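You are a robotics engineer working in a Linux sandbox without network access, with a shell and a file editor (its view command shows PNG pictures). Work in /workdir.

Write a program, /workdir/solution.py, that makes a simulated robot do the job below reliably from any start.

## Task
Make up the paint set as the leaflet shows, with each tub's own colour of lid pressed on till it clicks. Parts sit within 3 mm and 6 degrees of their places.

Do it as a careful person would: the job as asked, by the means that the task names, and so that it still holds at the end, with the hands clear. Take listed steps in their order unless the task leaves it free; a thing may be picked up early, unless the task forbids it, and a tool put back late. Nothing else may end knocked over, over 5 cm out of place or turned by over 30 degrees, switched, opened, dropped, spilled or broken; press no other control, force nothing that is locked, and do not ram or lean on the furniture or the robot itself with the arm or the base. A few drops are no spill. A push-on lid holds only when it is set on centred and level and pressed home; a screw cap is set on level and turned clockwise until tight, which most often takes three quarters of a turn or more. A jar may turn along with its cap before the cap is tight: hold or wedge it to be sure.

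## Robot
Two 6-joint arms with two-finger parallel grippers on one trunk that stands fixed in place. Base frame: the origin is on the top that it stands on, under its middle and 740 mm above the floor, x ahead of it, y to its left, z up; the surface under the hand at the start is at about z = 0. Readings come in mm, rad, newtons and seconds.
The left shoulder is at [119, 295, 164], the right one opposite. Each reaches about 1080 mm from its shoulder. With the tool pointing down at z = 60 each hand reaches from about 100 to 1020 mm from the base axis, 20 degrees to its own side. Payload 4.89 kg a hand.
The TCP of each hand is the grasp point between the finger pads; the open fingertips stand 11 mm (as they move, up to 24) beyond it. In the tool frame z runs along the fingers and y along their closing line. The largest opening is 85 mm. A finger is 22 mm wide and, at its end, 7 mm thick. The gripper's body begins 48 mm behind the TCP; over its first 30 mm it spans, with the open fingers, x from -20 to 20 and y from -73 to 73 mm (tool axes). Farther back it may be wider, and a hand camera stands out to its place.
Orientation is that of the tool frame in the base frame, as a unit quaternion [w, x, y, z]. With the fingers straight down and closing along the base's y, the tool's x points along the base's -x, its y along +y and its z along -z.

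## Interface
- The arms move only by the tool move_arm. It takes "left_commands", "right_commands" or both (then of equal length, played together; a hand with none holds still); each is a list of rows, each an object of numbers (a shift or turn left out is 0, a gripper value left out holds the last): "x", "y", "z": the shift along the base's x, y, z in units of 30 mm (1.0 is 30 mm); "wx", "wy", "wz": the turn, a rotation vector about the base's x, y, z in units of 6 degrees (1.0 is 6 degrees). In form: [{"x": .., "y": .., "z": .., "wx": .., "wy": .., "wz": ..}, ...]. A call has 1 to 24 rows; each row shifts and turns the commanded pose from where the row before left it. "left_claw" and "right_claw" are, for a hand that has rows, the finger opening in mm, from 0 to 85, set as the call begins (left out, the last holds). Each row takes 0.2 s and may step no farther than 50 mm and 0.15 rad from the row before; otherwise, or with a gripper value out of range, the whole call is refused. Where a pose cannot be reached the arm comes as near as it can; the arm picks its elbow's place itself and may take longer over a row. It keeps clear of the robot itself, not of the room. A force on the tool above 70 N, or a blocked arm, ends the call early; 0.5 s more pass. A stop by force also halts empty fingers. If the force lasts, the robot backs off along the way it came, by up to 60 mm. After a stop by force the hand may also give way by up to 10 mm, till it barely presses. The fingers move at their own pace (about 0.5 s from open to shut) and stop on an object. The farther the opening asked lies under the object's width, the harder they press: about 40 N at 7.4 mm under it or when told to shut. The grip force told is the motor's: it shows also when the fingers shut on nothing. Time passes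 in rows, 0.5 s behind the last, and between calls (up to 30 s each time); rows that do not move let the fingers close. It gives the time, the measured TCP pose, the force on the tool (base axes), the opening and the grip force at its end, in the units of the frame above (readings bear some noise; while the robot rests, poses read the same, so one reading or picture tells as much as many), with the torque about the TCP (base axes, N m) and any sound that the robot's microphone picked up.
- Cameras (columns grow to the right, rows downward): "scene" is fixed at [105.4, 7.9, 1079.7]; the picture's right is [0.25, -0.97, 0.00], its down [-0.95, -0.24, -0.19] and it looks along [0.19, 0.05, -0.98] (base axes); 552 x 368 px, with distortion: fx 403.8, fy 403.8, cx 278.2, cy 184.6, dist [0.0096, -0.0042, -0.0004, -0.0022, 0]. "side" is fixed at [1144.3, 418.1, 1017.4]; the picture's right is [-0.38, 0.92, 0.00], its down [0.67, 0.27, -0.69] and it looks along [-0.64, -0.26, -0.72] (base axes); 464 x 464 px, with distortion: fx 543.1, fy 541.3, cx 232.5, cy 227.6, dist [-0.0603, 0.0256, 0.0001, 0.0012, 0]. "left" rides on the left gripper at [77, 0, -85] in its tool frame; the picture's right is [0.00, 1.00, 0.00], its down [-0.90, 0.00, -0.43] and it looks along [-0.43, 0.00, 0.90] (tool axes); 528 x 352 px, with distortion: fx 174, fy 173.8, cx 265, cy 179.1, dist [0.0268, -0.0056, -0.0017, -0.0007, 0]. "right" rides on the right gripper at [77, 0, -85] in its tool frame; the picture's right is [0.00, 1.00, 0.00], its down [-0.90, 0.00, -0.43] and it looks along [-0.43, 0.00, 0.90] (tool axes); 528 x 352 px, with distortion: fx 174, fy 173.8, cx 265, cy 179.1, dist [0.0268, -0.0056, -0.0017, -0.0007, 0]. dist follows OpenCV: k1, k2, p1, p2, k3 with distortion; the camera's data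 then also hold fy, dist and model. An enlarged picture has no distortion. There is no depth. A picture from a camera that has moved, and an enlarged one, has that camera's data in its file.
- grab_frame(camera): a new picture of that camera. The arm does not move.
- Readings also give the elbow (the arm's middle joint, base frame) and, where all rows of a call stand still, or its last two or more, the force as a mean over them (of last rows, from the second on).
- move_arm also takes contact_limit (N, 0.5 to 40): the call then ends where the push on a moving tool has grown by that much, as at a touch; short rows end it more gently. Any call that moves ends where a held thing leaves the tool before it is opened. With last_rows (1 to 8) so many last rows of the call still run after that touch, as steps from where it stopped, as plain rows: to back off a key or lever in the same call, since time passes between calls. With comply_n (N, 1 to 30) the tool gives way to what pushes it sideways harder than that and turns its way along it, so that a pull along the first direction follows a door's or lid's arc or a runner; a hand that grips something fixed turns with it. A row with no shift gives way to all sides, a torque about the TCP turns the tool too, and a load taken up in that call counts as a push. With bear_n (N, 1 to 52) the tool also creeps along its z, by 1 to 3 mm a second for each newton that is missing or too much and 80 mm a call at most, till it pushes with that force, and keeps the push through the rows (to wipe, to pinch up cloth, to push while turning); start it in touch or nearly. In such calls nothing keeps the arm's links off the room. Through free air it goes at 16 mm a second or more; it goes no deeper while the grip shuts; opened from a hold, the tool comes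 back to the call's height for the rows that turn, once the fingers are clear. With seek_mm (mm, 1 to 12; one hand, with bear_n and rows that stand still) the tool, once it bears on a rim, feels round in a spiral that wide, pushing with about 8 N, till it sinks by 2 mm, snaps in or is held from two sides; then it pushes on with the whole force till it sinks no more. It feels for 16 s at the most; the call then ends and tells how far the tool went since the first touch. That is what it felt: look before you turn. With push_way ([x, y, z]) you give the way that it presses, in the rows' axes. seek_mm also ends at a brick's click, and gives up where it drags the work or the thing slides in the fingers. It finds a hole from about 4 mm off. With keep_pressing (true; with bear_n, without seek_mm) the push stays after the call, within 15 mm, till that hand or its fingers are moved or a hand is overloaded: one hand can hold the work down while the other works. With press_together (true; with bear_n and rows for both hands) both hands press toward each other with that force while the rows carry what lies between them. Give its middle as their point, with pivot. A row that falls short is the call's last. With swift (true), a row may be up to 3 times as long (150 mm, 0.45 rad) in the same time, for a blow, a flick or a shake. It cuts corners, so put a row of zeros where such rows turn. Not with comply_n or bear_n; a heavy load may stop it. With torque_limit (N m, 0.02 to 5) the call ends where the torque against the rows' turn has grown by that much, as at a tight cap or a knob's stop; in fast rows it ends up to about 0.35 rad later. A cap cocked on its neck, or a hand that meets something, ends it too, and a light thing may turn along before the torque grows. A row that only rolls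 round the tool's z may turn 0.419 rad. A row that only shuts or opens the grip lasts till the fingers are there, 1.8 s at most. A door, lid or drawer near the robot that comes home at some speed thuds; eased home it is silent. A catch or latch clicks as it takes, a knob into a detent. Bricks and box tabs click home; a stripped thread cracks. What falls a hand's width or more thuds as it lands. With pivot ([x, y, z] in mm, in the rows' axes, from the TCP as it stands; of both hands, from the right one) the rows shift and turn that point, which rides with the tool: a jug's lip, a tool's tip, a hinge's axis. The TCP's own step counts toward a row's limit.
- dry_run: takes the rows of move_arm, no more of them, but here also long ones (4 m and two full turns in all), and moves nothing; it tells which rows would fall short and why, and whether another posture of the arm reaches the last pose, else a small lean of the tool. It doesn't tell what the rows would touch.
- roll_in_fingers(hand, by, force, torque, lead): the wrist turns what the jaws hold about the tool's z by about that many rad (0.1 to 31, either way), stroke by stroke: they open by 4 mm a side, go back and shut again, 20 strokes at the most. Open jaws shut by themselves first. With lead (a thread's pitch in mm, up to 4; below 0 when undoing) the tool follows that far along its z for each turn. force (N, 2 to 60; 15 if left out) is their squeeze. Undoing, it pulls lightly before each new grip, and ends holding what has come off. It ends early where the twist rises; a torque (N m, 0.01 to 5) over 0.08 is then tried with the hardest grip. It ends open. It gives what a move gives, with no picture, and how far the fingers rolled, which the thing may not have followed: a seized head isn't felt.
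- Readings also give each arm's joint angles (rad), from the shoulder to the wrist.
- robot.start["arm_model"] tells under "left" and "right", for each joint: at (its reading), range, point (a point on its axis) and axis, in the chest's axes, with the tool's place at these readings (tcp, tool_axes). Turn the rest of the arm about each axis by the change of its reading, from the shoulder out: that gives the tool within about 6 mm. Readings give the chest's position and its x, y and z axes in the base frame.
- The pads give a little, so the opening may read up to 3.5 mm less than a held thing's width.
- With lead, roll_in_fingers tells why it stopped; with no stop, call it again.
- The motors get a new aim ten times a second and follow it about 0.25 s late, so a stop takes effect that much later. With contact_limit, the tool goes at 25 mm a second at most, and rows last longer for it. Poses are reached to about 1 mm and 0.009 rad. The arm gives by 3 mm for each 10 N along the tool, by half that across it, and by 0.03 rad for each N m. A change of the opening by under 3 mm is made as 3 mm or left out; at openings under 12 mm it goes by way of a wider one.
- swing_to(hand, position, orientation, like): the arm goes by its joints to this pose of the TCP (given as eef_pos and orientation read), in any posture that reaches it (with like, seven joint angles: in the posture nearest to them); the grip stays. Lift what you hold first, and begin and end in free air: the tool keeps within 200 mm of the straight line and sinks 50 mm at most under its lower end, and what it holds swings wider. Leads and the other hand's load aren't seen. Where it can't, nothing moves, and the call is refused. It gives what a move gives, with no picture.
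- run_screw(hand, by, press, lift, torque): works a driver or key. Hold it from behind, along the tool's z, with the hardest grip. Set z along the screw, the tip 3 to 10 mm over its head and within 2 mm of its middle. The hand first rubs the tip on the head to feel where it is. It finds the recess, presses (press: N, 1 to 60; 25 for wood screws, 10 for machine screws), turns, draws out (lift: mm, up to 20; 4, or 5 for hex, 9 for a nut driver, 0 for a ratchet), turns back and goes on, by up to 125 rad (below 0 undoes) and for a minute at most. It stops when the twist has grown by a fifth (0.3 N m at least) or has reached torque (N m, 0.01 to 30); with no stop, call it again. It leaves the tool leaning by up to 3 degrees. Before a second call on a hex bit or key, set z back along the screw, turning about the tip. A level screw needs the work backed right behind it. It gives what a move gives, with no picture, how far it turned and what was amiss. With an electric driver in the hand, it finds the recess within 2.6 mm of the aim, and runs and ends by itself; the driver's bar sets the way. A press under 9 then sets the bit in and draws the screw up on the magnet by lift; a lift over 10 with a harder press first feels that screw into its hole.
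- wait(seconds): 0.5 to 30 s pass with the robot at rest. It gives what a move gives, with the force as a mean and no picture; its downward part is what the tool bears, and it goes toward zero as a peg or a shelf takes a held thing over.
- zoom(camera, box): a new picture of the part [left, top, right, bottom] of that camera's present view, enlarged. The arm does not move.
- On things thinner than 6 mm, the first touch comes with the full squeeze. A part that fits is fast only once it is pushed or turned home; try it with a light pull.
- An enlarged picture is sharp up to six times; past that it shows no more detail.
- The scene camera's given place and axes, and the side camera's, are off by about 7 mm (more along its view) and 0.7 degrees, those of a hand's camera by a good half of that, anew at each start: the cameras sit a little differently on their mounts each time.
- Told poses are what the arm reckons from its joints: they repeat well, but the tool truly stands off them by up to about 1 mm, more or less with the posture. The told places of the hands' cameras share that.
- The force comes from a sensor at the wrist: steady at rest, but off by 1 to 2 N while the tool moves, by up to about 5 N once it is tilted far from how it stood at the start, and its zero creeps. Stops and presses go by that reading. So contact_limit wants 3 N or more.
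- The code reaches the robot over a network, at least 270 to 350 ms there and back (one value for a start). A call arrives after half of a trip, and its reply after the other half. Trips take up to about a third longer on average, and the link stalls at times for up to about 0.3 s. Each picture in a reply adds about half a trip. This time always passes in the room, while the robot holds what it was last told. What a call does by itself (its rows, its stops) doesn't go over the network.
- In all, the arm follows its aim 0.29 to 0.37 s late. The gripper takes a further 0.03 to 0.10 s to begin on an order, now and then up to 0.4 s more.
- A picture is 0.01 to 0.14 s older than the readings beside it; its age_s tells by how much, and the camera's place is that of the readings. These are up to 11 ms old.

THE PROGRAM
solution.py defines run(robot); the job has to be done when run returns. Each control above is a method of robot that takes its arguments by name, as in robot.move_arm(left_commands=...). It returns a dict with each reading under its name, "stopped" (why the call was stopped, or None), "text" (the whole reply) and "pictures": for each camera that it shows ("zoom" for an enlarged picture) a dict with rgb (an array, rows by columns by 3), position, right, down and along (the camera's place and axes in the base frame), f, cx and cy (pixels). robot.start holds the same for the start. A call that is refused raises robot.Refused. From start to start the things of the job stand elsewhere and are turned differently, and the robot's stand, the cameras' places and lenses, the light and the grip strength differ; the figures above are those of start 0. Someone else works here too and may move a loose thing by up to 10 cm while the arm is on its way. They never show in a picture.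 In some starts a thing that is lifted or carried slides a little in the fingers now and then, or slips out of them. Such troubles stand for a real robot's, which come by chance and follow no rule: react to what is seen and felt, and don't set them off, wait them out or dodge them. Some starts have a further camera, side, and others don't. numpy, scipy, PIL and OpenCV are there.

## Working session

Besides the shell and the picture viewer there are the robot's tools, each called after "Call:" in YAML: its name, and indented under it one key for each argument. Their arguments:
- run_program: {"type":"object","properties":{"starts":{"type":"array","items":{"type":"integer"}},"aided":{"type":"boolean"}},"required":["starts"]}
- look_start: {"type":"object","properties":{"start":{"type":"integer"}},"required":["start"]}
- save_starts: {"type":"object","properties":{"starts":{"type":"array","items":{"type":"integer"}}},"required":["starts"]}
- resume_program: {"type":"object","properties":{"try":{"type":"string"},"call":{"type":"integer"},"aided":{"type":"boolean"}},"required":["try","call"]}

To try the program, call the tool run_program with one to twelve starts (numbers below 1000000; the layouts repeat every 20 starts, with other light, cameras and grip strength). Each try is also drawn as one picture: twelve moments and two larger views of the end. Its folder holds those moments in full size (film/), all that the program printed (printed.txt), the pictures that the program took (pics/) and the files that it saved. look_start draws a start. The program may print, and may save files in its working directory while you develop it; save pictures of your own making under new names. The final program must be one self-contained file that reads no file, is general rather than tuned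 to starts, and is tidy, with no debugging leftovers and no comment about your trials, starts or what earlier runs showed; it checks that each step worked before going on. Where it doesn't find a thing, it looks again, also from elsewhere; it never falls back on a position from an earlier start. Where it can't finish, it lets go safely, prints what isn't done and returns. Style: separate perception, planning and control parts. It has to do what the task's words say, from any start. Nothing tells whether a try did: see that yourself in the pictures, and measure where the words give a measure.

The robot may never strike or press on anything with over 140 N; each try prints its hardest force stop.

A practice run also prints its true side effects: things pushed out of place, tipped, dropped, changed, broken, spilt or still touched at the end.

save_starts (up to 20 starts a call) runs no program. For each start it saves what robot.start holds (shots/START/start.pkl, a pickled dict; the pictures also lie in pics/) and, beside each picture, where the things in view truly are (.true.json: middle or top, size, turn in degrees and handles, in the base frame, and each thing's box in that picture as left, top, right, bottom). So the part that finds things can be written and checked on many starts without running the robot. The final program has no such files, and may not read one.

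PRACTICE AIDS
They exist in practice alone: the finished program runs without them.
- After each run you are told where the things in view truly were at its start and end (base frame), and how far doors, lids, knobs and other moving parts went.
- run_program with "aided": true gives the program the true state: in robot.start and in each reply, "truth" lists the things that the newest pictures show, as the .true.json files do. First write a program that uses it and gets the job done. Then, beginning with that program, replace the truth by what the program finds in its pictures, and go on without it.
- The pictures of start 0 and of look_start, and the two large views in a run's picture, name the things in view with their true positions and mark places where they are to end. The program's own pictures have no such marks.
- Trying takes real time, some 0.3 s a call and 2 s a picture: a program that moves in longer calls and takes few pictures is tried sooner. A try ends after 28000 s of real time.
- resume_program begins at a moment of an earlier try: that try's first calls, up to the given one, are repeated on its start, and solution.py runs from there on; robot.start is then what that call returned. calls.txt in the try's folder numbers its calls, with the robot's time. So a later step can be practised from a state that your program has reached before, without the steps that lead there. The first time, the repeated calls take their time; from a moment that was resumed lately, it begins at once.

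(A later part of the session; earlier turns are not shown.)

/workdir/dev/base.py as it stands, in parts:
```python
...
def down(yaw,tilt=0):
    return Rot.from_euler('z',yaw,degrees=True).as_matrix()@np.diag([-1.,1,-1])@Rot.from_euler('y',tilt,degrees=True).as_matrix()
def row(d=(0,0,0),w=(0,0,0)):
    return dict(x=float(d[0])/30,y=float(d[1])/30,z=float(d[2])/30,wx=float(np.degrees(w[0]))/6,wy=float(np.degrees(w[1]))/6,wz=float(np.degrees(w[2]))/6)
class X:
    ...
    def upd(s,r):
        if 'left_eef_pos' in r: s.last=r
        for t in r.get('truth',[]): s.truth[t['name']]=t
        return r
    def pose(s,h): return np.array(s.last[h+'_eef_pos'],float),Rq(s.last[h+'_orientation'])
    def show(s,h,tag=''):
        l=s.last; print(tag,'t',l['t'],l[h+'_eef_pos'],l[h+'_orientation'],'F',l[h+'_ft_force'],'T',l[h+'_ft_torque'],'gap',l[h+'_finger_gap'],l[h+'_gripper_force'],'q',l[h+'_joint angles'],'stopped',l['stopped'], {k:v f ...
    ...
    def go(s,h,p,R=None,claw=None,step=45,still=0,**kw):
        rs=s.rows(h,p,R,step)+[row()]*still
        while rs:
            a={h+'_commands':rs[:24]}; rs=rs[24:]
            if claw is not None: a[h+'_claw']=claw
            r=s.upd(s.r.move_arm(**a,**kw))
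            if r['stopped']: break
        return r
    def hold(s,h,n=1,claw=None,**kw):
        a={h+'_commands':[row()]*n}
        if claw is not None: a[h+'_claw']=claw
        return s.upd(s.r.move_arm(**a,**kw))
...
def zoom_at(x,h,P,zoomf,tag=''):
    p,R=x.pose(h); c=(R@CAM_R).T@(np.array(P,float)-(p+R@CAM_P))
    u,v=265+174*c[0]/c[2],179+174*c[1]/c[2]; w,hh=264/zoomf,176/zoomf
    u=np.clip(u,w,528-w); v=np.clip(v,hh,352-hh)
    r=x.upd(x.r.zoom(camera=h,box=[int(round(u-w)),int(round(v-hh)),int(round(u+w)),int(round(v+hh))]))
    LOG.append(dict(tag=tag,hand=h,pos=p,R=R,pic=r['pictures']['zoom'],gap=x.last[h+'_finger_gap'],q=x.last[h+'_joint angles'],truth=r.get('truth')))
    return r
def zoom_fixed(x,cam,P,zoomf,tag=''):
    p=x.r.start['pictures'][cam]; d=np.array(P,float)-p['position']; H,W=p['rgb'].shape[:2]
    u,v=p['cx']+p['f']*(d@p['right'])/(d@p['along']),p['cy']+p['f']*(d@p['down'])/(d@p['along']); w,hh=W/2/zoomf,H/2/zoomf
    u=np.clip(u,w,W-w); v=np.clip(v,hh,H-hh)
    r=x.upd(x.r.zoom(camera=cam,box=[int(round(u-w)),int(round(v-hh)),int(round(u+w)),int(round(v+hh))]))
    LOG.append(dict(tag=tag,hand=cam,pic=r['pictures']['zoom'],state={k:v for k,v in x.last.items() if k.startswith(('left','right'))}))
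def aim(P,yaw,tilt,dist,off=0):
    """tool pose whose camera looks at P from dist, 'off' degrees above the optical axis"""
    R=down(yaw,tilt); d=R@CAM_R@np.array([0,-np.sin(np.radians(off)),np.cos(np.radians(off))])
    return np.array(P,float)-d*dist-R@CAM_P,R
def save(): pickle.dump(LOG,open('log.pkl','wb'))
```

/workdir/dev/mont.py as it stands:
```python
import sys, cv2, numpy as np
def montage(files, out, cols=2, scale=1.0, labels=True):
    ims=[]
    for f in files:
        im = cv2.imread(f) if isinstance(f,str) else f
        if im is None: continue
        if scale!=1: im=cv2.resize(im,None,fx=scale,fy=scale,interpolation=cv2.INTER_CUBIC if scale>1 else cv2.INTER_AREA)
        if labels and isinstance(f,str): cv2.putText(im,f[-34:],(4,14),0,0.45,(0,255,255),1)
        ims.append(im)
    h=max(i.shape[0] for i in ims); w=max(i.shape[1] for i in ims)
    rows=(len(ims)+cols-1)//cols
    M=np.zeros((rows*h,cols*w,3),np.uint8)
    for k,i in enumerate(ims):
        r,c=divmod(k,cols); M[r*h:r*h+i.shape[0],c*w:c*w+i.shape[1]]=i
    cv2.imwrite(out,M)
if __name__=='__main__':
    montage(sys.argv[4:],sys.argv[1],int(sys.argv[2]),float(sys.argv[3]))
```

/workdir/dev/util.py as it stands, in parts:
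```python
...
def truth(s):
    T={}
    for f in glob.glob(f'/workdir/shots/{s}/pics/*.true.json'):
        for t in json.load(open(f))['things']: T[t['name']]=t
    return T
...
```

View /workdir/tmp/m1.png

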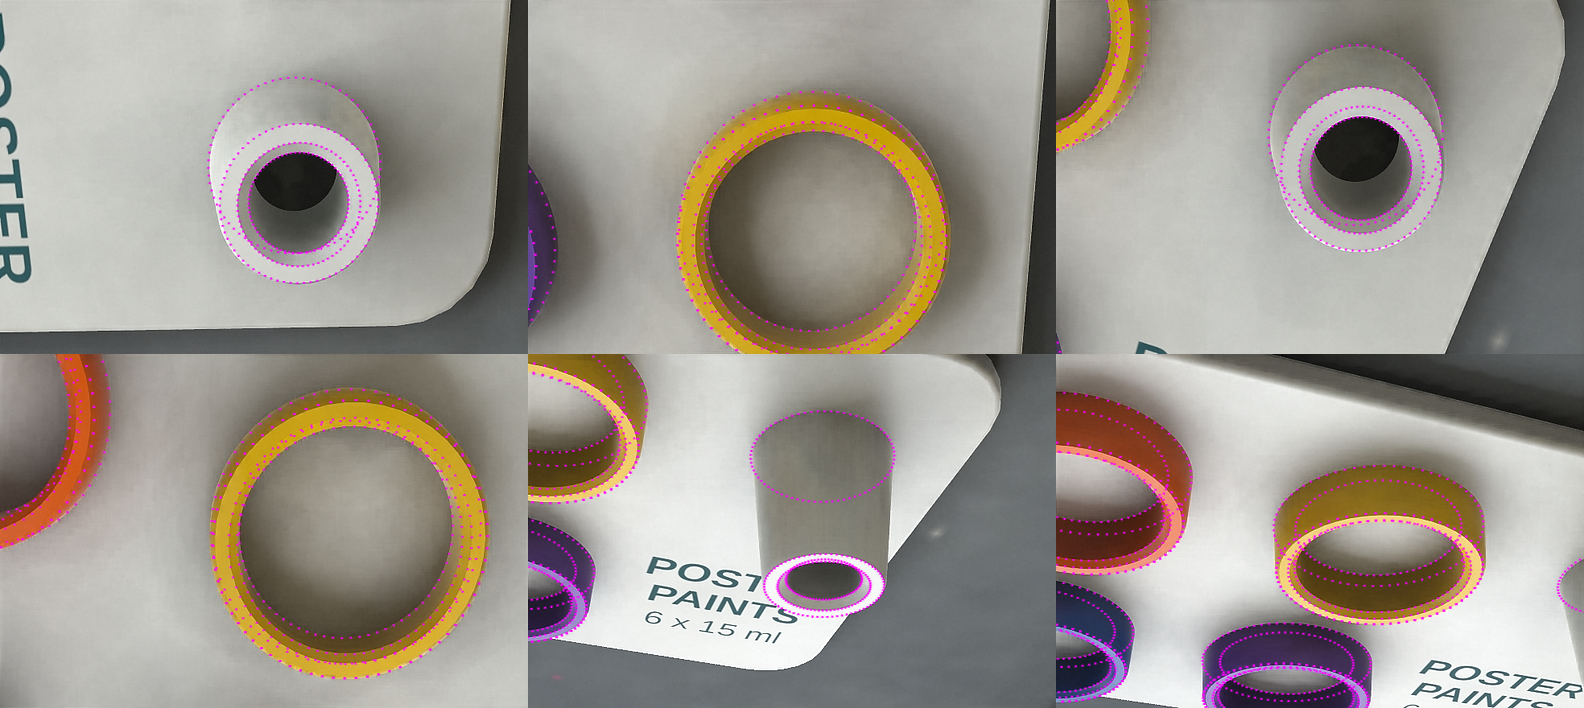

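```bash
cd /workdir && cat dev/base.py > solution.py; cat >> solution.py <<'EOF'
def run(robot):
    x=X(robot); T={k:np.array(v['centre']) for k,v in x.truth.items()}
    x.go('right',[559,-48,420]); x.go('right',[450,-520,420])
    h='left'
    def tr(*names):
        x.upd(robot.grab_frame(camera='scene')); print('   ',[(n,x.truth[n]['centre'],x.truth[n]['tilt'],x.truth[n]['foot_top_z']) for n in names])
    def inhand(tag,dz=20,zf=4):
        p,R=x.pose(h); zoom_at(x,h,p+R@[0,0,dz],zf,tag)
    def at(p,R=None,**k):
        x.go(h,p,R,still=2,**k); x.go(h,p,R,still=2)
    x.go(h,[400,100,330]); 
    for gap in (34,48):
        x.go(h,[380,70,40],down(0),claw=gap,still=3); x.go(h,[380,70,15],step=2,contact_limit=4); x.show(h,'touch')
    x.go(h,[380,70,200],claw=85)
    for name,z in (('yellow paint tub',20),('blue tub lid',8)):
        P=T[name]*[1,1,0]+[0,0,z]
        for yaw,tilt,dist,off in ((-30,0,200,25.5),(-100,0,200,25.5),(-30,0,170,-5),(-100,-20,190,0),(-30,-40,200,5)):
            if name=='blue tub lid' and tilt: yaw=-100 if tilt==-20 else -70
            p,R=aim(P,yaw,tilt,dist,off); x.go(h,p,R,still=2); zoom_at(x,h,P,6,name)
        x.go(h,[350,150,200],down(0))
    O=np.array([332.84,197.85,0]); Rh=Rot.from_euler('z',1.46,degrees=True).as_matrix()
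    ring=O+Rh@[58,30,0]; sock=O+Rh@[114,30,0]
    off=np.array([0,-0.5,0])
    P=T['yellow paint tub']*[1,1,0]+off
    x.go(h,P+[0,0,100],down(0),claw=50); at(P+[0,0,35]); inhand('open tub'); x.hold(h,4,claw=24); x.show(h,'grip tub'); inhand('tub0')
    x.go(h,P+[0,0,80]); x.show(h,'lifted'); inhand('tub1'); tr('yellow paint tub')
    x.go(h,ring+[0,0,80]); at(ring+[0,0,58]); inhand('tub over ring',35,3); x.show(h,'over')
    x.go(h,ring+[0,0,40],step=3,contact_limit=5); x.show(h,'seated'); inhand('tub seated'); tr('yellow paint tub')
    x.hold(h,3,claw=44); x.go(h,ring+[0,0,120]); tr('yellow paint tub','paint holder')
    P=T['yellow tub lid']*[1,1,0]+off
    x.go(h,P+[0,0,120],down(0),claw=50); at(P+[0,0,25.5]); inhand('open lid'); x.hold(h,4,claw=26); x.show(h,'grip lid'); inhand('lid0')
    x.go(h,P+[0,0,90]); x.show(h,'lifted'); inhand('lid1'); tr('yellow tub lid')
    x.go(h,ring+[0,0,90]); at(ring+[0,0,68]); inhand('lid over tub',35,3); x.show(h,'over')
    r=x.go(h,ring+[0,0,50],step=2,contact_limit=4); x.show(h,'touch'); inhand('lid touch'); tr('yellow tub lid'); print(r['text'])
    for i in range(12):
        r=x.upd(robot.move_arm(left_commands=[row([0,0,-1]),row(),row()])); x.show(h,'press')
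        if x.last['left_ft_force'][2]>35: break
    print(r['text']); inhand('lid pressed'); tr('yellow tub lid')
    x.hold(h,3,claw=46); x.show(h,'open'); x.go(h,ring+[0,0,120]); tr('yellow tub lid','yellow paint tub','paint holder')
    P=ring+[0,0,35]
    for yaw,tilt,dist,o in ((-30,0,200,25.5),(-70,-30,200,5)):
        p,R=aim(P,yaw,tilt,dist,o); x.go(h,p,R,still=2,claw=85); zoom_at(x,h,P,6,'closed')
    x.go(h,[380,150,220],down(0))
    P=T['chubby brush']*[1,1,0]+off
    x.go(h,P+[0,0,220],down(0),claw=40,still=2); inhand('brush above',110,3); at(P+[0,0,118]); inhand('brush open',40,2); x.hold(h,4,claw=4); x.show(h,'grip brush'); inhand('brush0',40,2)
    x.go(h,P+[0,0,175],step=15); x.show(h,'lifted'); inhand('brush1',30,2);inhand('brush1',70,5); tr('chubby brush','brush block')
    x.go(h,sock+[0,0,175]); at(sock+[0,0,155]); inhand('brush over',100,6); zoom_fixed(x,'side',sock+[0,0,90],6,'brush side')
    x.go(h,sock+[0,0,110],step=4,contact_limit=4); x.show(h,'brush in'); tr('chubby brush')
    x.hold(h,3,claw=40); x.go(h,sock+[0,0,230]); tr('chubby brush','paint holder')
    save()
EOF
```

```text
(no output)
```

Call:
run_program:
  starts: [0]
  aided: true

```text
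start 0: the program ran to its end; ended at 161 s after 108 calls; force stops 0; side effects: none; picture: runs/006_start0/film.png
truly, at the start (base frame, mm): paint holder middle [357.0, 199.0, 19.0], turned 1.0 degrees; red paint tub middle [303.0, 316.0, 15.0], turned 59.0 degrees; orange paint tub middle [378.0, -35.0, 15.0], turned 112.0 degrees; yellow paint tub middle [442.0, 307.0, 15.0], turned -9.0 degrees; green paint tub middle [222.0, 56.0, 15.0], turned -45.0 degrees; blue paint tub middle [509.0, 329.0, 15.0], turned -153.0 degrees; purple paint tub middle [189.0, 285.0, 15.0], turned -6.0 degrees; chubby brush middle [491.0, -42.0, 83.0], turned -88.0 degrees; red tub lid middle [527.0, -210.0, 6.0], turned 110.0 degrees; orange tub lid middle [437.0, -266.0, 6.0], turned -3.0 degrees; yellow tub lid middle [299.0, -255.0, 6.0], turned -93.0 degrees; green tub lid middle [465.0, -119.0, 6.0], turned -68.0 degrees; blue tub lid middle [266.0, -15.0, 6.0], turned -130.0 degrees; purple tub lid middle [372.0, -126.0, 6.0], turned -69.0 degrees; brush block middle [491.0, -42.0, 18.0], turned -88.0 degrees; leaflet middle [658.0, 141.0, 133.0], turned -87.0 degrees
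truly, at the end (base frame, mm): paint holder middle [357.0, 199.0, 19.0], turned 1.0 degrees; red paint tub middle [303.0, 316.0, 15.0], turned 59.0 degrees; orange paint tub middle [378.0, -35.0, 15.0], turned 112.0 degrees; yellow paint tub middle [391.0, 229.0, 23.0], turned -9.0 degrees; green paint tub middle [222.0, 56.0, 15.0], turned -45.0 degrees; blue paint tub middle [509.0, 329.0, 15.0], turned -153.0 degrees; purple paint tub middle [189.0, 285.0, 15.0], turned -6.0 degrees; chubby brush middle [446.0, 231.0, 83.0], turned -87.0 degrees; red tub lid middle [527.0, -210.0, 6.0], turned 110.0 degrees; orange tub lid middle [437.0, -266.0, 6.0], turned -3.0 degrees; yellow tub lid middle [299.0, -255.0, 6.0], turned -93.0 degrees; green tub lid middle [465.0, -119.0, 6.0], turned -68.0 degrees; blue tub lid middle [266.0, -15.0, 6.0], turned -130.0 degrees; purple tub lid middle [372.0, -126.0, 6.0], turned -69.0 degrees; leaflet middle [658.0, 141.0, 133.0], turned -87.0 degrees; brush block middle [491.0, -42.0, 18.0], turned -88.0 degrees
1.573, 0.168] stopped None {}
t: 120.2
left_eef_pos: [391.2, 229.1, 54.1]
left_orientation: [0.0, -0.001, 1.0, 0.002]
left_ft_force: [-2.1, 2.0, 16.3]
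left_mean force: [-2.09, 2.07, 16.27]
left_ft_torque: [0.02, 0.06, 0.03]
left_finger_gap: 26.7
left_gripper_force: 3.6
left_joint angles: [0.166, -0.005, 0.0, 2.419, 2.414, 1.573, 0.168]
left_elbow: [57.0, 412.9, 589.0]
right_eef_pos: [450.1, -519.7, 419.7]
right_orientation: [0.001, 0.0, 1.0, 0.001]
right_ft_force: [-0.1, 0.1, 0.5]
right_mean force: [-0.08, -0.04, 0.56]
right_ft_torque: [-0.03, -0.01, 0.0]
right_finger_gap: 85.2
right_gripper_force: 0.0
right_joint angles: [-0.59, -0.244, 0.0, 1.595, 1.351, 1.569, -0.592]
right_elbow: [-21.8, -357.0, 576.0]
left joints allow a turn about the tool's z of: [3.142, -2.793]
chest position: [-0.0, -0.1, 163.9]
chest axes: [[1.0, 0.0, 0.0002], [0.0, 1.0, 0.0001], [-0.0002, -0.0001, 1.0]]
    [('yellow tub lid', [299.0, -255.0, 6.0], 0, [0.0, 12.0])]
open t 123.7 [391.2, 229.2, 54.5] [-0.002, 0.0, 1.0, 0.0] F [0.0, -0.1, -0.5] T [0.03, 0.0, 0.02] gap 46.5 0.1 q [0.164, -0.005, 0.0, 2.417, 2.409, 1.571, 0.166] stopped None {}
    [('yellow tub lid', [299.0, -255.0, 6.0], 0, [0.0, 12.0]), ('yellow paint tub', [391.0, 229.0, 23.0], 0, [8.0, 38.0]), ('paint holder', [357.0, 199.0, 19.0], 0, [0.0, 38.0])]
grip brush t 143.0 [490.6, -42.7, 117.7] [0.003, 0.002, 1.0, -0.003] F [-0.1, 0.3, 0.0] T [-0.04, 0.0, 0.01] gap 12.4 27.0 q [0.607, 0.422, 0.0, 1.662, 2.093, 1.571, 0.606] stopped None {}
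lifted t 145.2 [491.0, -42.3, 175.9] [0.003, 0.002, 1.0, -0.003] F [-0.1, 0.5, -1.9] T [-0.05, -0.02, -0.02] gap 12.4 27.1 q [0.606, 0.363, 0.0, 1.585, 1.955, 1.571, 0.604] stopped None {}
    [('chubby brush', [492.0, -42.0, 140.0], 1, [66.0, 215.0]), ('brush block', [491.0, -42.0, 18.0], 0, [0.0, 35.0])]
brush in t 156.3 [446.2, 230.4, 117.7] [0.003, 0.002, 1.0, -0.003] F [0.1, 0.0, 0.5] T [0.0, -0.01, 0.01] gap 12.4 27.1 q [0.138, -0.026, 0.0, 2.222, 2.203, 1.567, 0.134] stopped stopped in row 12 (left hand): the force on the tool changed by as much as was asked; the commanded pose now lies on the row's line, as far along as the tool got {'stopped in row 12 (left hand)': "the force on the tool changed by as much as was asked; the commanded pose now lies on the row's line, as far along as the tool got"}
    [('chubby brush', [447.0, 230.0, 83.0], 1, [8.0, 157.0])]
    [('chubby brush', [446.0, 231.0, 83.0], 0, [8.0, 157.0]), ('paint holder', [357.0, 199.0, 19.0], 0, [0.0, 38.0])]
```

```bash
cd /workdir && R=$(ls -d runs/*/ | tail -1); grep -v -E '^(right_|chest|left_(elbow|joint|ori))' $R/printed.txt | sed -E 's/ q \[[^]]*\]//' | cut -c1-330; python3 dev/mont.py tmp/m1.png 4 0.85 $(ls $R/pics/*zoom.png | tail -n +11)
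```

```text
touch t 13.3 [380.8, 70.1, 23.0] [0.001, 0.0, 1.0, 0.0] F [-0.2, -0.2, 0.5] T [0.01, -0.02, 0.01] gap 34.4 0.1 stopped stopped in row 11 (left hand): the force on the tool changed by as much as was asked; the commanded pose now lies on the row's line, as far along as the tool got {'stopped in row 11 (left hand)': "the force on t
touch t 18.2 [379.8, 70.2, 21.2] [0.0, 0.0, 1.0, 0.0] F [-0.9, -0.2, 0.7] T [0.02, -0.11, 0.02] gap 48.4 0.1 stopped stopped in row 12 (left hand): the force on the tool changed by as much as was asked; the commanded pose now lies on the row's line, as far along as the tool got {'stopped in row 12 (left hand)': "the force on the
grip tub t 66.8 [442.3, 306.4, 35.9] [-0.001, 0.0, 1.0, 0.001] F [-0.3, -0.1, 2.2] T [0.0, 0.03, 0.02] gap 30.4 27.2 stopped None {}
lifted t 69.0 [442.0, 306.6, 79.4] [-0.002, 0.0, 1.0, 0.0] F [0.1, -0.5, -0.8] T [0.11, 0.01, -0.02] gap 30.4 24.2 stopped None {}
    [('yellow paint tub', [442.0, 307.0, 59.0], 0, [43.0, 74.0])]
over t 74.5 [390.4, 229.5, 58.2] [-0.002, 0.0, 1.0, 0.0] F [0.1, 0.3, -0.7] T [-0.03, 0.03, -0.01] gap 30.4 24.1 stopped None {}
seated t 77.3 [389.9, 229.4, 43.7] [-0.002, 0.0, 1.0, 0.0] F [-0.2, -0.2, 0.0] T [0.01, -0.05, -0.01] gap 30.4 23.6 stopped stopped in row 7 (left hand): the force on the tool changed by as much as was asked; the commanded pose now lies on the row's line, as far along as the tool got {'stopped in row 7 (left hand)': "the force o
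    [('yellow paint tub', [390.0, 230.0, 23.0], 0, [8.0, 38.0])]
    [('yellow paint tub', [390.0, 230.0, 23.0], 0, [8.0, 38.0]), ('paint holder', [357.0, 199.0, 19.0], 0, [0.0, 38.0])]
grip lid t 89.6 [299.8, -254.1, 118.3] [-0.002, 0.0, 1.0, 0.0] F [0.2, 0.2, -0.4] T [-0.02, 0.03, 0.0] gap 25.7 0.1 stopped None {}
lifted t 91.2 [299.8, -254.1, 118.3] [-0.002, 0.0, 1.0, 0.0] F [0.4, 0.3, -0.5] T [-0.04, 0.06, 0.01] gap 25.7 0.0 stopped None {}
    [('yellow tub lid', [299.0, -255.0, 6.0], 0, [0.0, 12.0])]
over t 98.5 [390.3, 229.3, 68.4] [-0.002, 0.0, 1.0, 0.0] F [0.0, 0.8, -0.5] T [-0.1, 0.0, 0.03] gap 25.7 0.0 stopped None {}
touch t 101.0 [390.0, 229.2, 60.1] [-0.002, 0.0, 1.0, 0.001] F [-0.4, 0.2, 0.4] T [-0.01, -0.07, 0.01] gap 25.7 0.0 stopped stopped in row 6 (left hand): the force on the tool changed by as much as was asked; the commanded pose now lies on the row's line, as far along as the tool got {'stopped in row 6 (left hand)': "the force o
    [('yellow tub lid', [299.0, -255.0, 6.0], 0, [0.0, 12.0])]
t: 101.0
left_eef_pos: [390.0, 229.2, 60.1]
left_ft_force: [-0.4, 0.2, 0.4]
left_ft_torque: [-0.01, -0.07, 0.01]
left_finger_gap: 25.7
left_gripper_force: 0.0
left joints allow a turn about the tool's z of: [3.142, -2.793]
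stopped in row 6 (left hand): the force on the tool changed by as much as was asked; the commanded pose now lies on the row's line, as far along as the tool got
press t 103.6 [390.1, 229.4, 59.4] [-0.002, 0.0, 1.0, 0.001] F [0.0, 0.3, 1.7] T [0.02, -0.05, 0.01] gap 26.0 0.7 stopped None {}
press t 105.1 [390.2, 229.4, 59.0] [-0.002, 0.0, 1.0, 0.0] F [-0.1, 0.2, 2.9] T [-0.01, -0.04, 0.01] gap 26.4 1.8 stopped None {}
press t 106.6 [390.4, 229.3, 58.7] [-0.002, 0.0, 1.0, 0.0] F [-0.8, 0.4, 5.2] T [-0.04, -0.05, 0.01] gap 26.7 3.1 stopped None {}
press t 108.1 [390.5, 229.3, 58.6] [-0.002, 0.0, 1.0, 0.0] F [-1.3, 0.5, 6.3] T [-0.03, -0.07, 0.01] gap 26.7 3.1 stopped None {}
press t 109.6 [390.8, 229.3, 57.0] [-0.001, 0.0, 1.0, 0.0] F [-0.1, -0.6, 4.2] T [0.13, 0.01, 0.02] gap 26.7 3.3 stopped None {}
press t 111.1 [391.1, 229.2, 55.8] [-0.002, 0.0, 1.0, 0.0] F [-0.3, -0.1, 3.8] T [0.05, 0.05, 0.03] gap 26.7 3.3 stopped None {}
press t 112.6 [390.9, 229.6, 54.9] [-0.001, 0.0, 1.0, 0.001] F [0.9, 0.9, 3.7] T [0.0, 0.0, 0.03] gap 26.7 3.2 stopped None {}
press t 114.1 [391.1, 229.6, 54.6] [-0.002, 0.0, 1.0, 0.001] F [-1.2, 0.0, 5.2] T [0.07, 0.01, 0.03] gap 26.7 3.9 stopped None {}
press t 115.6 [391.0, 229.4, 54.5] [0.0, 0.0, 1.0, 0.001] F [0.6, 0.8, 8.0] T [0.06, 0.02, 0.03] gap 26.7 3.0 stopped None {}
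press t 117.1 [391.0, 229.3, 54.4] [0.0, 0.0, 1.0, 0.001] F [-0.2, 1.3, 10.9] T [0.03, 0.02, 0.03] gap 26.7 2.8 stopped None {}
press t 118.6 [391.2, 229.2, 54.2] [-0.001, 0.0, 1.0, 0.001] F [-1.5, 1.6, 13.5] T [0.01, 0.07, 0.03] gap 26.7 3.8 stopped None {}
press t 120.2 [391.2, 229.1, 54.1] [0.0, -0.001, 1.0, 0.002] F [-2.1, 2.0, 16.3] T [0.02, 0.06, 0.03] gap 26.7 3.6 stopped None {}
t: 120.2
left_eef_pos: [391.2, 229.1, 54.1]
left_ft_force: [-2.1, 2.0, 16.3]
left_mean force: [-2.09, 2.07, 16.27]
left_ft_torque: [0.02, 0.06, 0.03]
left_finger_gap: 26.7
left_gripper_force: 3.6
left joints allow a turn about the tool's z of: [3.142, -2.793]
    [('yellow tub lid', [299.0, -255.0, 6.0], 0, [0.0, 12.0])]
open t 123.7 [391.2, 229.2, 54.5] [-0.002, 0.0, 1.0, 0.0] F [0.0, -0.1, -0.5] T [0.03, 0.0, 0.02] gap 46.5 0.1 stopped None {}
    [('yellow tub lid', [299.0, -255.0, 6.0], 0, [0.0, 12.0]), ('yellow paint tub', [391.0, 229.0, 23.0], 0, [8.0, 38.0]), ('paint holder', [357.0, 199.0, 19.0], 0, [0.0, 38.0])]
grip brush t 143.0 [490.6, -42.7, 117.7] [0.003, 0.002, 1.0, -0.003] F [-0.1, 0.3, 0.0] T [-0.04, 0.0, 0.01] gap 12.4 27.0 stopped None {}
lifted t 145.2 [491.0, -42.3, 175.9] [0.003, 0.002, 1.0, -0.003] F [-0.1, 0.5, -1.9] T [-0.05, -0.02, -0.02] gap 12.4 27.1 stopped None {}
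    [('chubby brush', [492.0, -42.0, 140.0], 1, [66.0, 215.0]), ('brush block', [491.0, -42.0, 18.0], 0, [0.0, 35.0])]
brush in t 156.3 [446.2, 230.4, 117.7] [0.003, 0.002, 1.0, -0.003] F [0.1, 0.0, 0.5] T [0.0, -0.01, 0.01] gap 12.4 27.1 stopped stopped in row 12 (left hand): the force on the tool changed by as much as was asked; the commanded pose now lies on the row's line, as far along as the tool got {'stopped in row 12 (left hand)': "the f
    [('chubby brush', [447.0, 230.0, 83.0], 1, [8.0, 157.0])]
    [('chubby brush', [446.0, 231.0, 83.0], 0, [8.0, 157.0]), ('paint holder', [357.0, 199.0, 19.0], 0, [0.0, 38.0])]
```

View /workdir/tmp/m1.png

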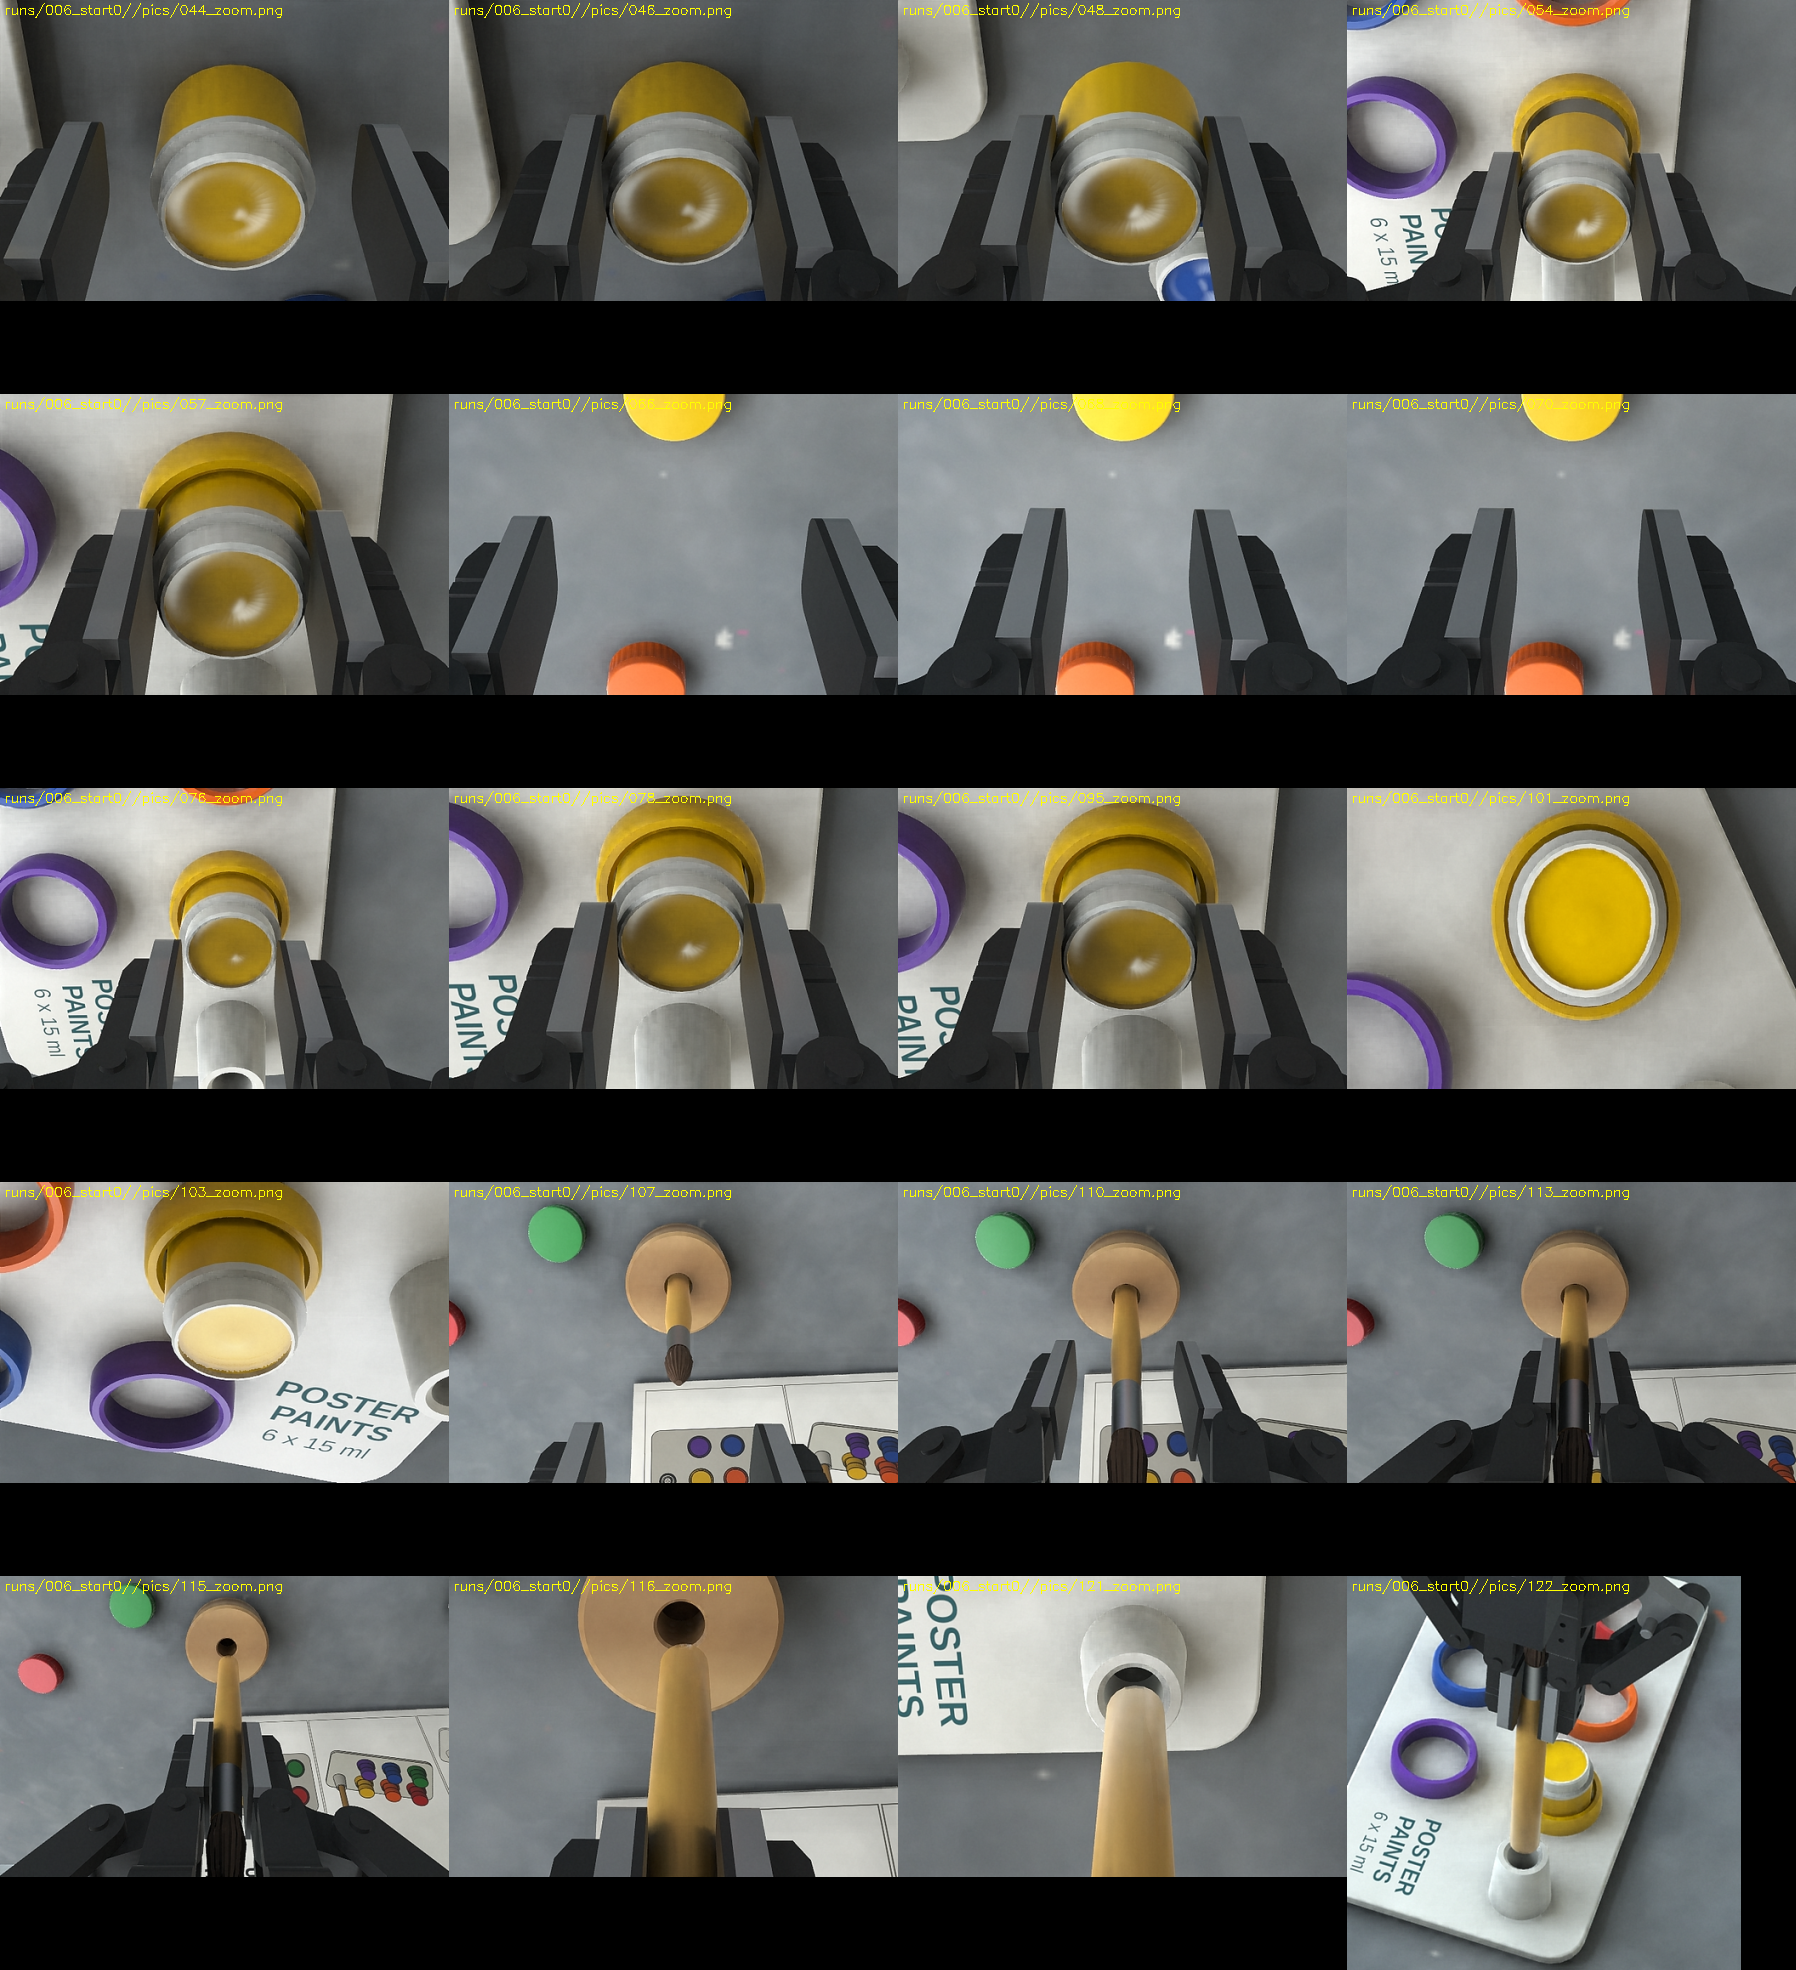

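```bash
cd /workdir && cat dev/base.py > solution.py; cat >> solution.py <<'EOF'
def run(robot):
    x=X(robot); T={k:np.array(v['centre']) for k,v in x.truth.items()}
    x.go('right',[559,-48,420]); x.go('right',[450,-520,420])
    h='left'
    def tr(*names):
        x.upd(robot.grab_frame(camera='scene')); print('   ',[(n,x.truth[n]['centre'],x.truth[n]['tilt'],x.truth[n]['foot_top_z']) for n in names])
    def inhand(tag,dz=20,zf=4):
        p,R=x.pose(h); zoom_at(x,h,p+R@[0,0,dz],zf,tag)
    def sh(tag):
        l=x.last; print(tag,l['t'],l[h+'_eef_pos'],'F',l[h+'_ft_force'],'gap',l[h+'_finger_gap'],l[h+'_gripper_force'],[s for s in l['text'].split('\n') if not s.startswith(('left_','right_','chest','t:','left joints'))])
    def at(p,R=None,**k):
        x.go(h,p,R,still=2,**k); e=[x.pose(h)[0]-p]
        for i in range(2): x.go(h,p,R,still=2); e.append(x.pose(h)[0]-p)
        print('      err',*e)
    O=np.array([332.84,197.85,0]); Rh=Rot.from_euler('z',1.46,degrees=True).as_matrix()
    off=np.array([0,-0.5,0])
    x.go(h,[400,300,250])
    for col,rxy,mode in (('blue',[0,-30,0],'steps'),('orange',[0,30,0],'bear'),('green',[-58,-30,0],'top')):
        ring=O+Rh@rxy
        P=T[col+' paint tub']*[1,1,0]+off
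        x.go(h,P+[0,0,120],down(0),claw=50); at(P+[0,0,35]); x.hold(h,3,claw=22); sh('grip tub')
        x.go(h,P+[0,0,85]); inhand('tub1')
        x.go(h,ring+[0,0,85]); at(ring+[0,0,58])
        x.go(h,ring+[0,0,40],step=3,contact_limit=5); sh('seated')
        x.hold(h,3,claw=44); x.go(h,ring+[0,0,120])
        P=T[col+' tub lid']*[1,1,0]+off
        if col=='orange': P=T['purple tub lid']*[1,1,0]+off; col='purple'
        x.go(h,P+[0,0,120],down(0),claw=50); at(P+[0,0,25.5]); inhand('open lid'); x.hold(h,3,claw=24); sh('grip lid'); inhand('lid0')
        x.go(h,P+[0,0,90]); inhand('lid1'); tr(col+' tub lid')
        x.go(h,ring+[0,0,90]); at(ring+[0,0,69]); inhand('lid over tub',35,3); sh('over')
        r=x.go(h,ring+[0,0,50],step=2,contact_limit=4); sh('touch'); inhand('lid touch'); tr(col+' tub lid')
        if mode=='steps':
            for i in range(14):
                r=x.upd(robot.move_arm(left_commands=[row([0,0,-1]),row(),row()])); sh('press')
                if x.last['left_ft_force'][2]>33: break
        if mode=='bear':
            x.hold(h,10,bear_n=30); sh('bear')
        inhand('lid pressed'); tr(col+' tub lid')
        x.hold(h,3,claw=46); sh('open'); x.go(h,ring+[0,0,90]); tr(col+' tub lid','paint holder')
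        P=ring+[0,0,35]
        for yaw,tilt,dist,o in ((-30,0,200,25.5),(-70,-30,200,5)):
            p,R=aim(P,yaw,tilt,dist,o); x.go(h,p,R,still=2,claw=85); zoom_at(x,h,P,6,'closed '+mode)
        x.go(h,[380,150,150],down(0))
        if mode=='top':
            x.go(h,ring+[0,0,75],claw=10,still=4); x.go(h,ring+[0,0,55],step=2,contact_limit=4); sh('top touch')
            x.hold(h,10,bear_n=30); sh('bear'); x.go(h,ring+[0,0,120]); tr(col+' tub lid')
    save()
EOF
```

```text
(no output)
```

Call:
run_program:
  starts: [0]
  aided: true

```text
start 0: the program ran to its end; ended at 214 s after 149 calls; force stops 0; side effects: none; picture: runs/007_start0/film.png
truly, at the start (base frame, mm): paint holder middle [357.0, 199.0, 19.0], turned 1.0 degrees; red paint tub middle [303.0, 316.0, 15.0], turned 59.0 degrees; orange paint tub middle [378.0, -35.0, 15.0], turned 112.0 degrees; yellow paint tub middle [442.0, 307.0, 15.0], turned -9.0 degrees; green paint tub middle [222.0, 56.0, 15.0], turned -45.0 degrees; blue paint tub middle [509.0, 329.0, 15.0], turned -153.0 degrees; purple paint tub middle [189.0, 285.0, 15.0], turned -6.0 degrees; chubby brush middle [491.0, -42.0, 83.0], turned -88.0 degrees; red tub lid middle [527.0, -210.0, 6.0], turned 110.0 degrees; orange tub lid middle [437.0, -266.0, 6.0], turned -3.0 degrees; yellow tub lid middle [299.0, -255.0, 6.0], turned -93.0 degrees; green tub lid middle [465.0, -119.0, 6.0], turned -68.0 degrees; blue tub lid middle [266.0, -15.0, 6.0], turned -130.0 degrees; purple tub lid middle [372.0, -126.0, 6.0], turned -69.0 degrees; brush block middle [491.0, -42.0, 18.0], turned -88.0 degrees; leaflet middle [658.0, 141.0, 133.0], turned -87.0 degrees
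truly, at the end (base frame, mm): paint holder middle [357.0, 198.0, 19.0], turned 2.0 degrees; red paint tub middle [303.0, 316.0, 15.0], turned 59.0 degrees; orange paint tub middle [335.0, 229.0, 28.0], turned 109.0 degrees; yellow paint tub middle [442.0, 307.0, 15.0], turned -9.0 degrees; green paint tub middle [277.0, 166.0, 23.0], turned -45.0 degrees; blue paint tub middle [334.0, 167.0, 23.0], turned -154.0 degrees; purple paint tub middle [189.0, 285.0, 15.0], turned -6.0 degrees; chubby brush middle [491.0, -42.0, 83.0], turned -88.0 degrees; red tub lid middle [527.0, -210.0, 6.0], turned 110.0 degrees; orange tub lid middle [437.0, -266.0, 6.0], turned -3.0 degrees; yellow tub lid middle [299.0, -255.0, 6.0], turned -93.0 degrees; green tub lid middle [276.0, 166.0, 38.0], turned -67.0 degrees; blue tub lid middle [334.0, 167.0, 37.0], turned -128.0 degrees; purple tub lid middle [334.0, 229.0, 46.0], turned -68.0 degrees; brush block middle [491.0, -42.0, 18.0], turned -88.0 degrees; leaflet middle [658.0, 141.0, 133.0], turned -87.0 degrees
 [('purple tub lid', [372.0, -127.0, 70.0], 0, [63.0, 76.0])]
      err [0.12 0.26 0.6 ] [ 0.42  0.26 -0.5 ] [ 0.42  0.26 -0.5 ]
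over 127.0 [332.5, 228.1, 68.5] F [-0.7, 0.3, -0.1] gap 33.5 36.7 []
touch 129.1 [332.7, 227.7, 67.4] F [1.9, 1.5, 1.9] gap 33.5 37.1 ["stopped in row 4 (left hand): the force on the tool changed by as much as was asked; the commanded pose now lies on the row's line, as far along as the tool got"]
    [('purple tub lid', [333.0, 228.0, 48.0], 0, [42.0, 54.0])]
bear 132.9 [333.4, 228.5, 61.5] F [-0.8, 7.0, 27.4] gap 33.5 37.3 []
    [('purple tub lid', [334.0, 228.0, 45.0], 6, [37.0, 53.0])]
open 136.6 [333.4, 228.7, 62.0] F [-0.2, 0.0, -0.5] gap 45.6 0.0 []
    [('purple tub lid', [334.0, 229.0, 46.0], 6, [38.0, 54.0]), ('paint holder', [357.0, 198.0, 19.0], 0, [0.0, 38.0])]
      err [ 0.3 -0.7  0.8] [-0.2  0.3 -0.3] [ 0.2 -0.7 -0.5]
grip tub 155.8 [222.3, 54.8, 34.7] F [-0.1, 0.6, -0.3] gap 30.4 39.7 []
      err [ 0.38 -0.48 -0.1 ] [-0.02  0.72 -0.4 ] [ 0.28 -0.48 -0.4 ]
seated 165.8 [276.2, 166.0, 42.8] F [-0.1, 0.5, 0.7] gap 30.4 39.1 ["stopped in row 6 (left hand): the force on the tool changed by as much as was asked; the commanded pose now lies on the row's line, as far along as the tool got"]
      err [ 0.5  0.6 -0.2] [-0.2 -0.7 -0.2] [-0.6  0.7  0.9]
grip lid 178.7 [465.3, -118.9, 26.2] F [0.5, 0.2, -0.8] gap 33.5 33.6 []
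    [('green tub lid', [465.0, -120.0, 70.0], 0, [64.0, 76.0])]
      err [-0.02  0.32  0.2 ] [ 0.08 -0.78  0.2 ] [0.98 0.52 0.  ]
over 188.4 [276.6, 166.9, 69.0] F [-0.5, 0.7, -0.5] gap 33.5 33.4 []
touch 191.4 [275.6, 166.3, 58.7] F [0.4, 0.3, 0.5] gap 33.5 33.2 ["stopped in row 8 (left hand): the force on the tool changed by as much as was asked; the commanded pose now lies on the row's line, as far along as the tool got"]
    [('green tub lid', [276.0, 166.0, 38.0], 0, [32.0, 44.0])]
    [('green tub lid', [276.0, 166.0, 38.0], 0, [32.0, 44.0])]
open 195.1 [275.6, 166.3, 58.6] F [0.2, 0.4, -0.8] gap 45.9 0.0 ['heard: snap']
    [('green tub lid', [276.0, 166.0, 38.0], 0, [32.0, 44.0]), ('paint holder', [357.0, 198.0, 19.0], 0, [0.0, 38.0])]
top touch 209.6 [275.8, 166.9, 68.6] F [0.4, 0.3, 1.4] gap 9.9 0.1 ["stopped in row 6 (left hand): the force on the tool changed by as much as was asked; the commanded pose now lies on the row's line, as far along as the tool got"]
bear 212.5 [276.3, 166.2, 67.6] F [-3.9, 1.9, 31.4] gap 10.5 0.8 []
    [('green tub lid', [276.0, 166.0, 38.0], 0, [32.0, 44.0])]
```

```bash
cd /workdir && R=$(ls -d runs/*/ | tail -1); sed -E 's/the force on the tool changed by.*got/LIMIT/' $R/printed.txt | head -42| cut -c1-330; python3 dev/mont.py tmp/m1.png 5 0.7 $(ls $R/pics/*zoom.png | tail -n +3 | head -7) $(ls $R/pics/*zoom.png | tail -n 8)
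```

```text
      err [-0.9  0.2  1. ] [ 0.5  0.6 -0.4] [ 0.6 -0.4 -0.2]
grip tub 15.0 [508.7, 327.9, 35.2] F [-0.2, -0.6, -0.7] gap 30.4 39.6 []
      err [-0.    0.14  0.1 ] [-0.    0.14  0.2 ] [-0.    0.14  0.2 ]
seated 25.8 [333.8, 167.8, 43.2] F [-0.5, 0.5, 1.4] gap 30.4 39.3 ["stopped in row 7 (left hand): LIMIT"]
      err [ 0.7 -0.3  0.1] [-0.4  0.2  0.2] [-0.4  0.2  0.2]
grip lid 37.9 [265.7, -16.1, 24.5] F [0.3, -0.4, -0.6] gap 34.1 33.8 []
    [('blue tub lid', [267.0, -15.0, 73.0], 2, [66.0, 79.0])]
      err [-0.    0.74  0.2 ] [ 0.2  -0.26  0.2 ] [ 0.3   0.64 -0.8 ]
over 47.0 [333.9, 168.5, 68.2] F [0.0, -0.5, 0.1] gap 34.1 33.1 []
touch 50.2 [333.6, 167.8, 56.3] F [-0.1, -0.2, 1.1] gap 34.1 33.7 ["stopped in row 9 (left hand): LIMIT"]
    [('blue tub lid', [334.0, 168.0, 39.0], 2, [32.0, 45.0])]
press 52.7 [333.6, 167.8, 56.2] F [-0.2, 0.0, 2.5] gap 34.1 34.2 []
press 54.2 [333.8, 167.8, 55.9] F [-0.7, 0.4, 5.0] gap 34.1 33.9 []
press 55.7 [334.0, 167.7, 55.7] F [-1.6, 0.9, 7.9] gap 34.1 33.4 []
press 57.2 [333.4, 167.7, 55.2] F [-2.8, 3.1, 9.7] gap 34.1 34.1 ['heard: snap']
press 58.7 [333.4, 167.8, 55.2] F [-3.0, 1.6, 11.9] gap 34.1 33.7 []
press 60.2 [333.4, 167.8, 55.1] F [-2.8, 1.4, 11.7] gap 34.1 33.6 []
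press 61.7 [333.5, 167.9, 55.1] F [-3.7, 1.3, 14.8] gap 34.1 33.8 []
press 63.2 [333.6, 167.9, 55.0] F [-4.2, 1.6, 17.6] gap 33.5 33.4 []
press 64.8 [333.7, 167.8, 54.8] F [-5.1, 1.7, 20.2] gap 33.5 34.0 []
press 66.2 [334.1, 167.6, 54.3] F [-5.8, 2.4, 22.9] gap 33.5 33.8 []
press 67.8 [333.9, 167.6, 53.8] F [-3.4, 3.1, 24.3] gap 33.5 34.6 []
press 69.2 [333.9, 167.3, 52.7] F [-3.4, 3.6, 24.2] gap 33.5 33.2 []
press 70.8 [333.9, 167.2, 52.2] F [-3.4, 3.7, 24.2] gap 33.5 33.4 []
press 72.3 [334.2, 167.0, 50.5] F [-2.9, 3.5, 22.7] gap 33.5 33.3 []
    [('blue tub lid', [335.0, 167.0, 37.0], 0, [31.0, 43.0])]
open 75.8 [333.9, 167.0, 50.8] F [-0.8, 0.2, -0.8] gap 45.6 0.1 []
    [('blue tub lid', [334.0, 167.0, 37.0], 0, [31.0, 43.0]), ('paint holder', [357.0, 199.0, 19.0], 0, [0.0, 38.0])]
      err [0.8 0.2 0.1] [-0.3 -0.1  0.2] [-0.3 -0.1  0.2]
grip tub 94.4 [378.8, -35.4, 35.3] F [-0.3, 0.3, 2.7] gap 30.7 39.0 []
      err [-0.18 -0.34 20.4 ] [2.02 1.66 5.4 ] [2.82 1.36 5.1 ]
seated 104.2 [336.0, 229.5, 63.6] F [1.9, 1.7, 3.1] gap 23.6 18.5 ["stopped in row 2 (left hand): LIMIT"]
      err [ 0.6  1.5 -0.1] [-0.2  0.1  0.4] [-0.2  0.1  0.4]
grip lid 117.2 [371.8, -126.4, 25.9] F [0.2, 0.7, -0.2] gap 33.5 36.5 []
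    [('purple tub lid', [372.0, -127.0, 70.0], 0, [63.0, 76.0])]
      err [0.12 0.26 0.6 ] [ 0.42  0.26 -0.5 ] [ 0.42  0.26 -0.5 ]
over 127.0 [332.5, 228.1, 68.5] F [-0.7, 0.3, -0.1] gap 33.5 36.7 []
touch 129.1 [332.7, 227.7, 67.4] F [1.9, 1.5, 1.9] gap 33.5 37.1 ["stopped in row 4 (left hand): LIMIT"]
    [('purple tub lid', [333.0, 228.0, 48.0], 0, [42.0, 54.0])]
bear 132.9 [333.4, 228.5, 61.5] F [-0.8, 7.0, 27.4] gap 33.5 37.3 []
    [('purple tub lid', [334.0, 228.0, 45.0], 6, [37.0, 53.0])]
open 136.6 [333.4, 228.7, 62.0] F [-0.2, 0.0, -0.5] gap 45.6 0.0 []
```

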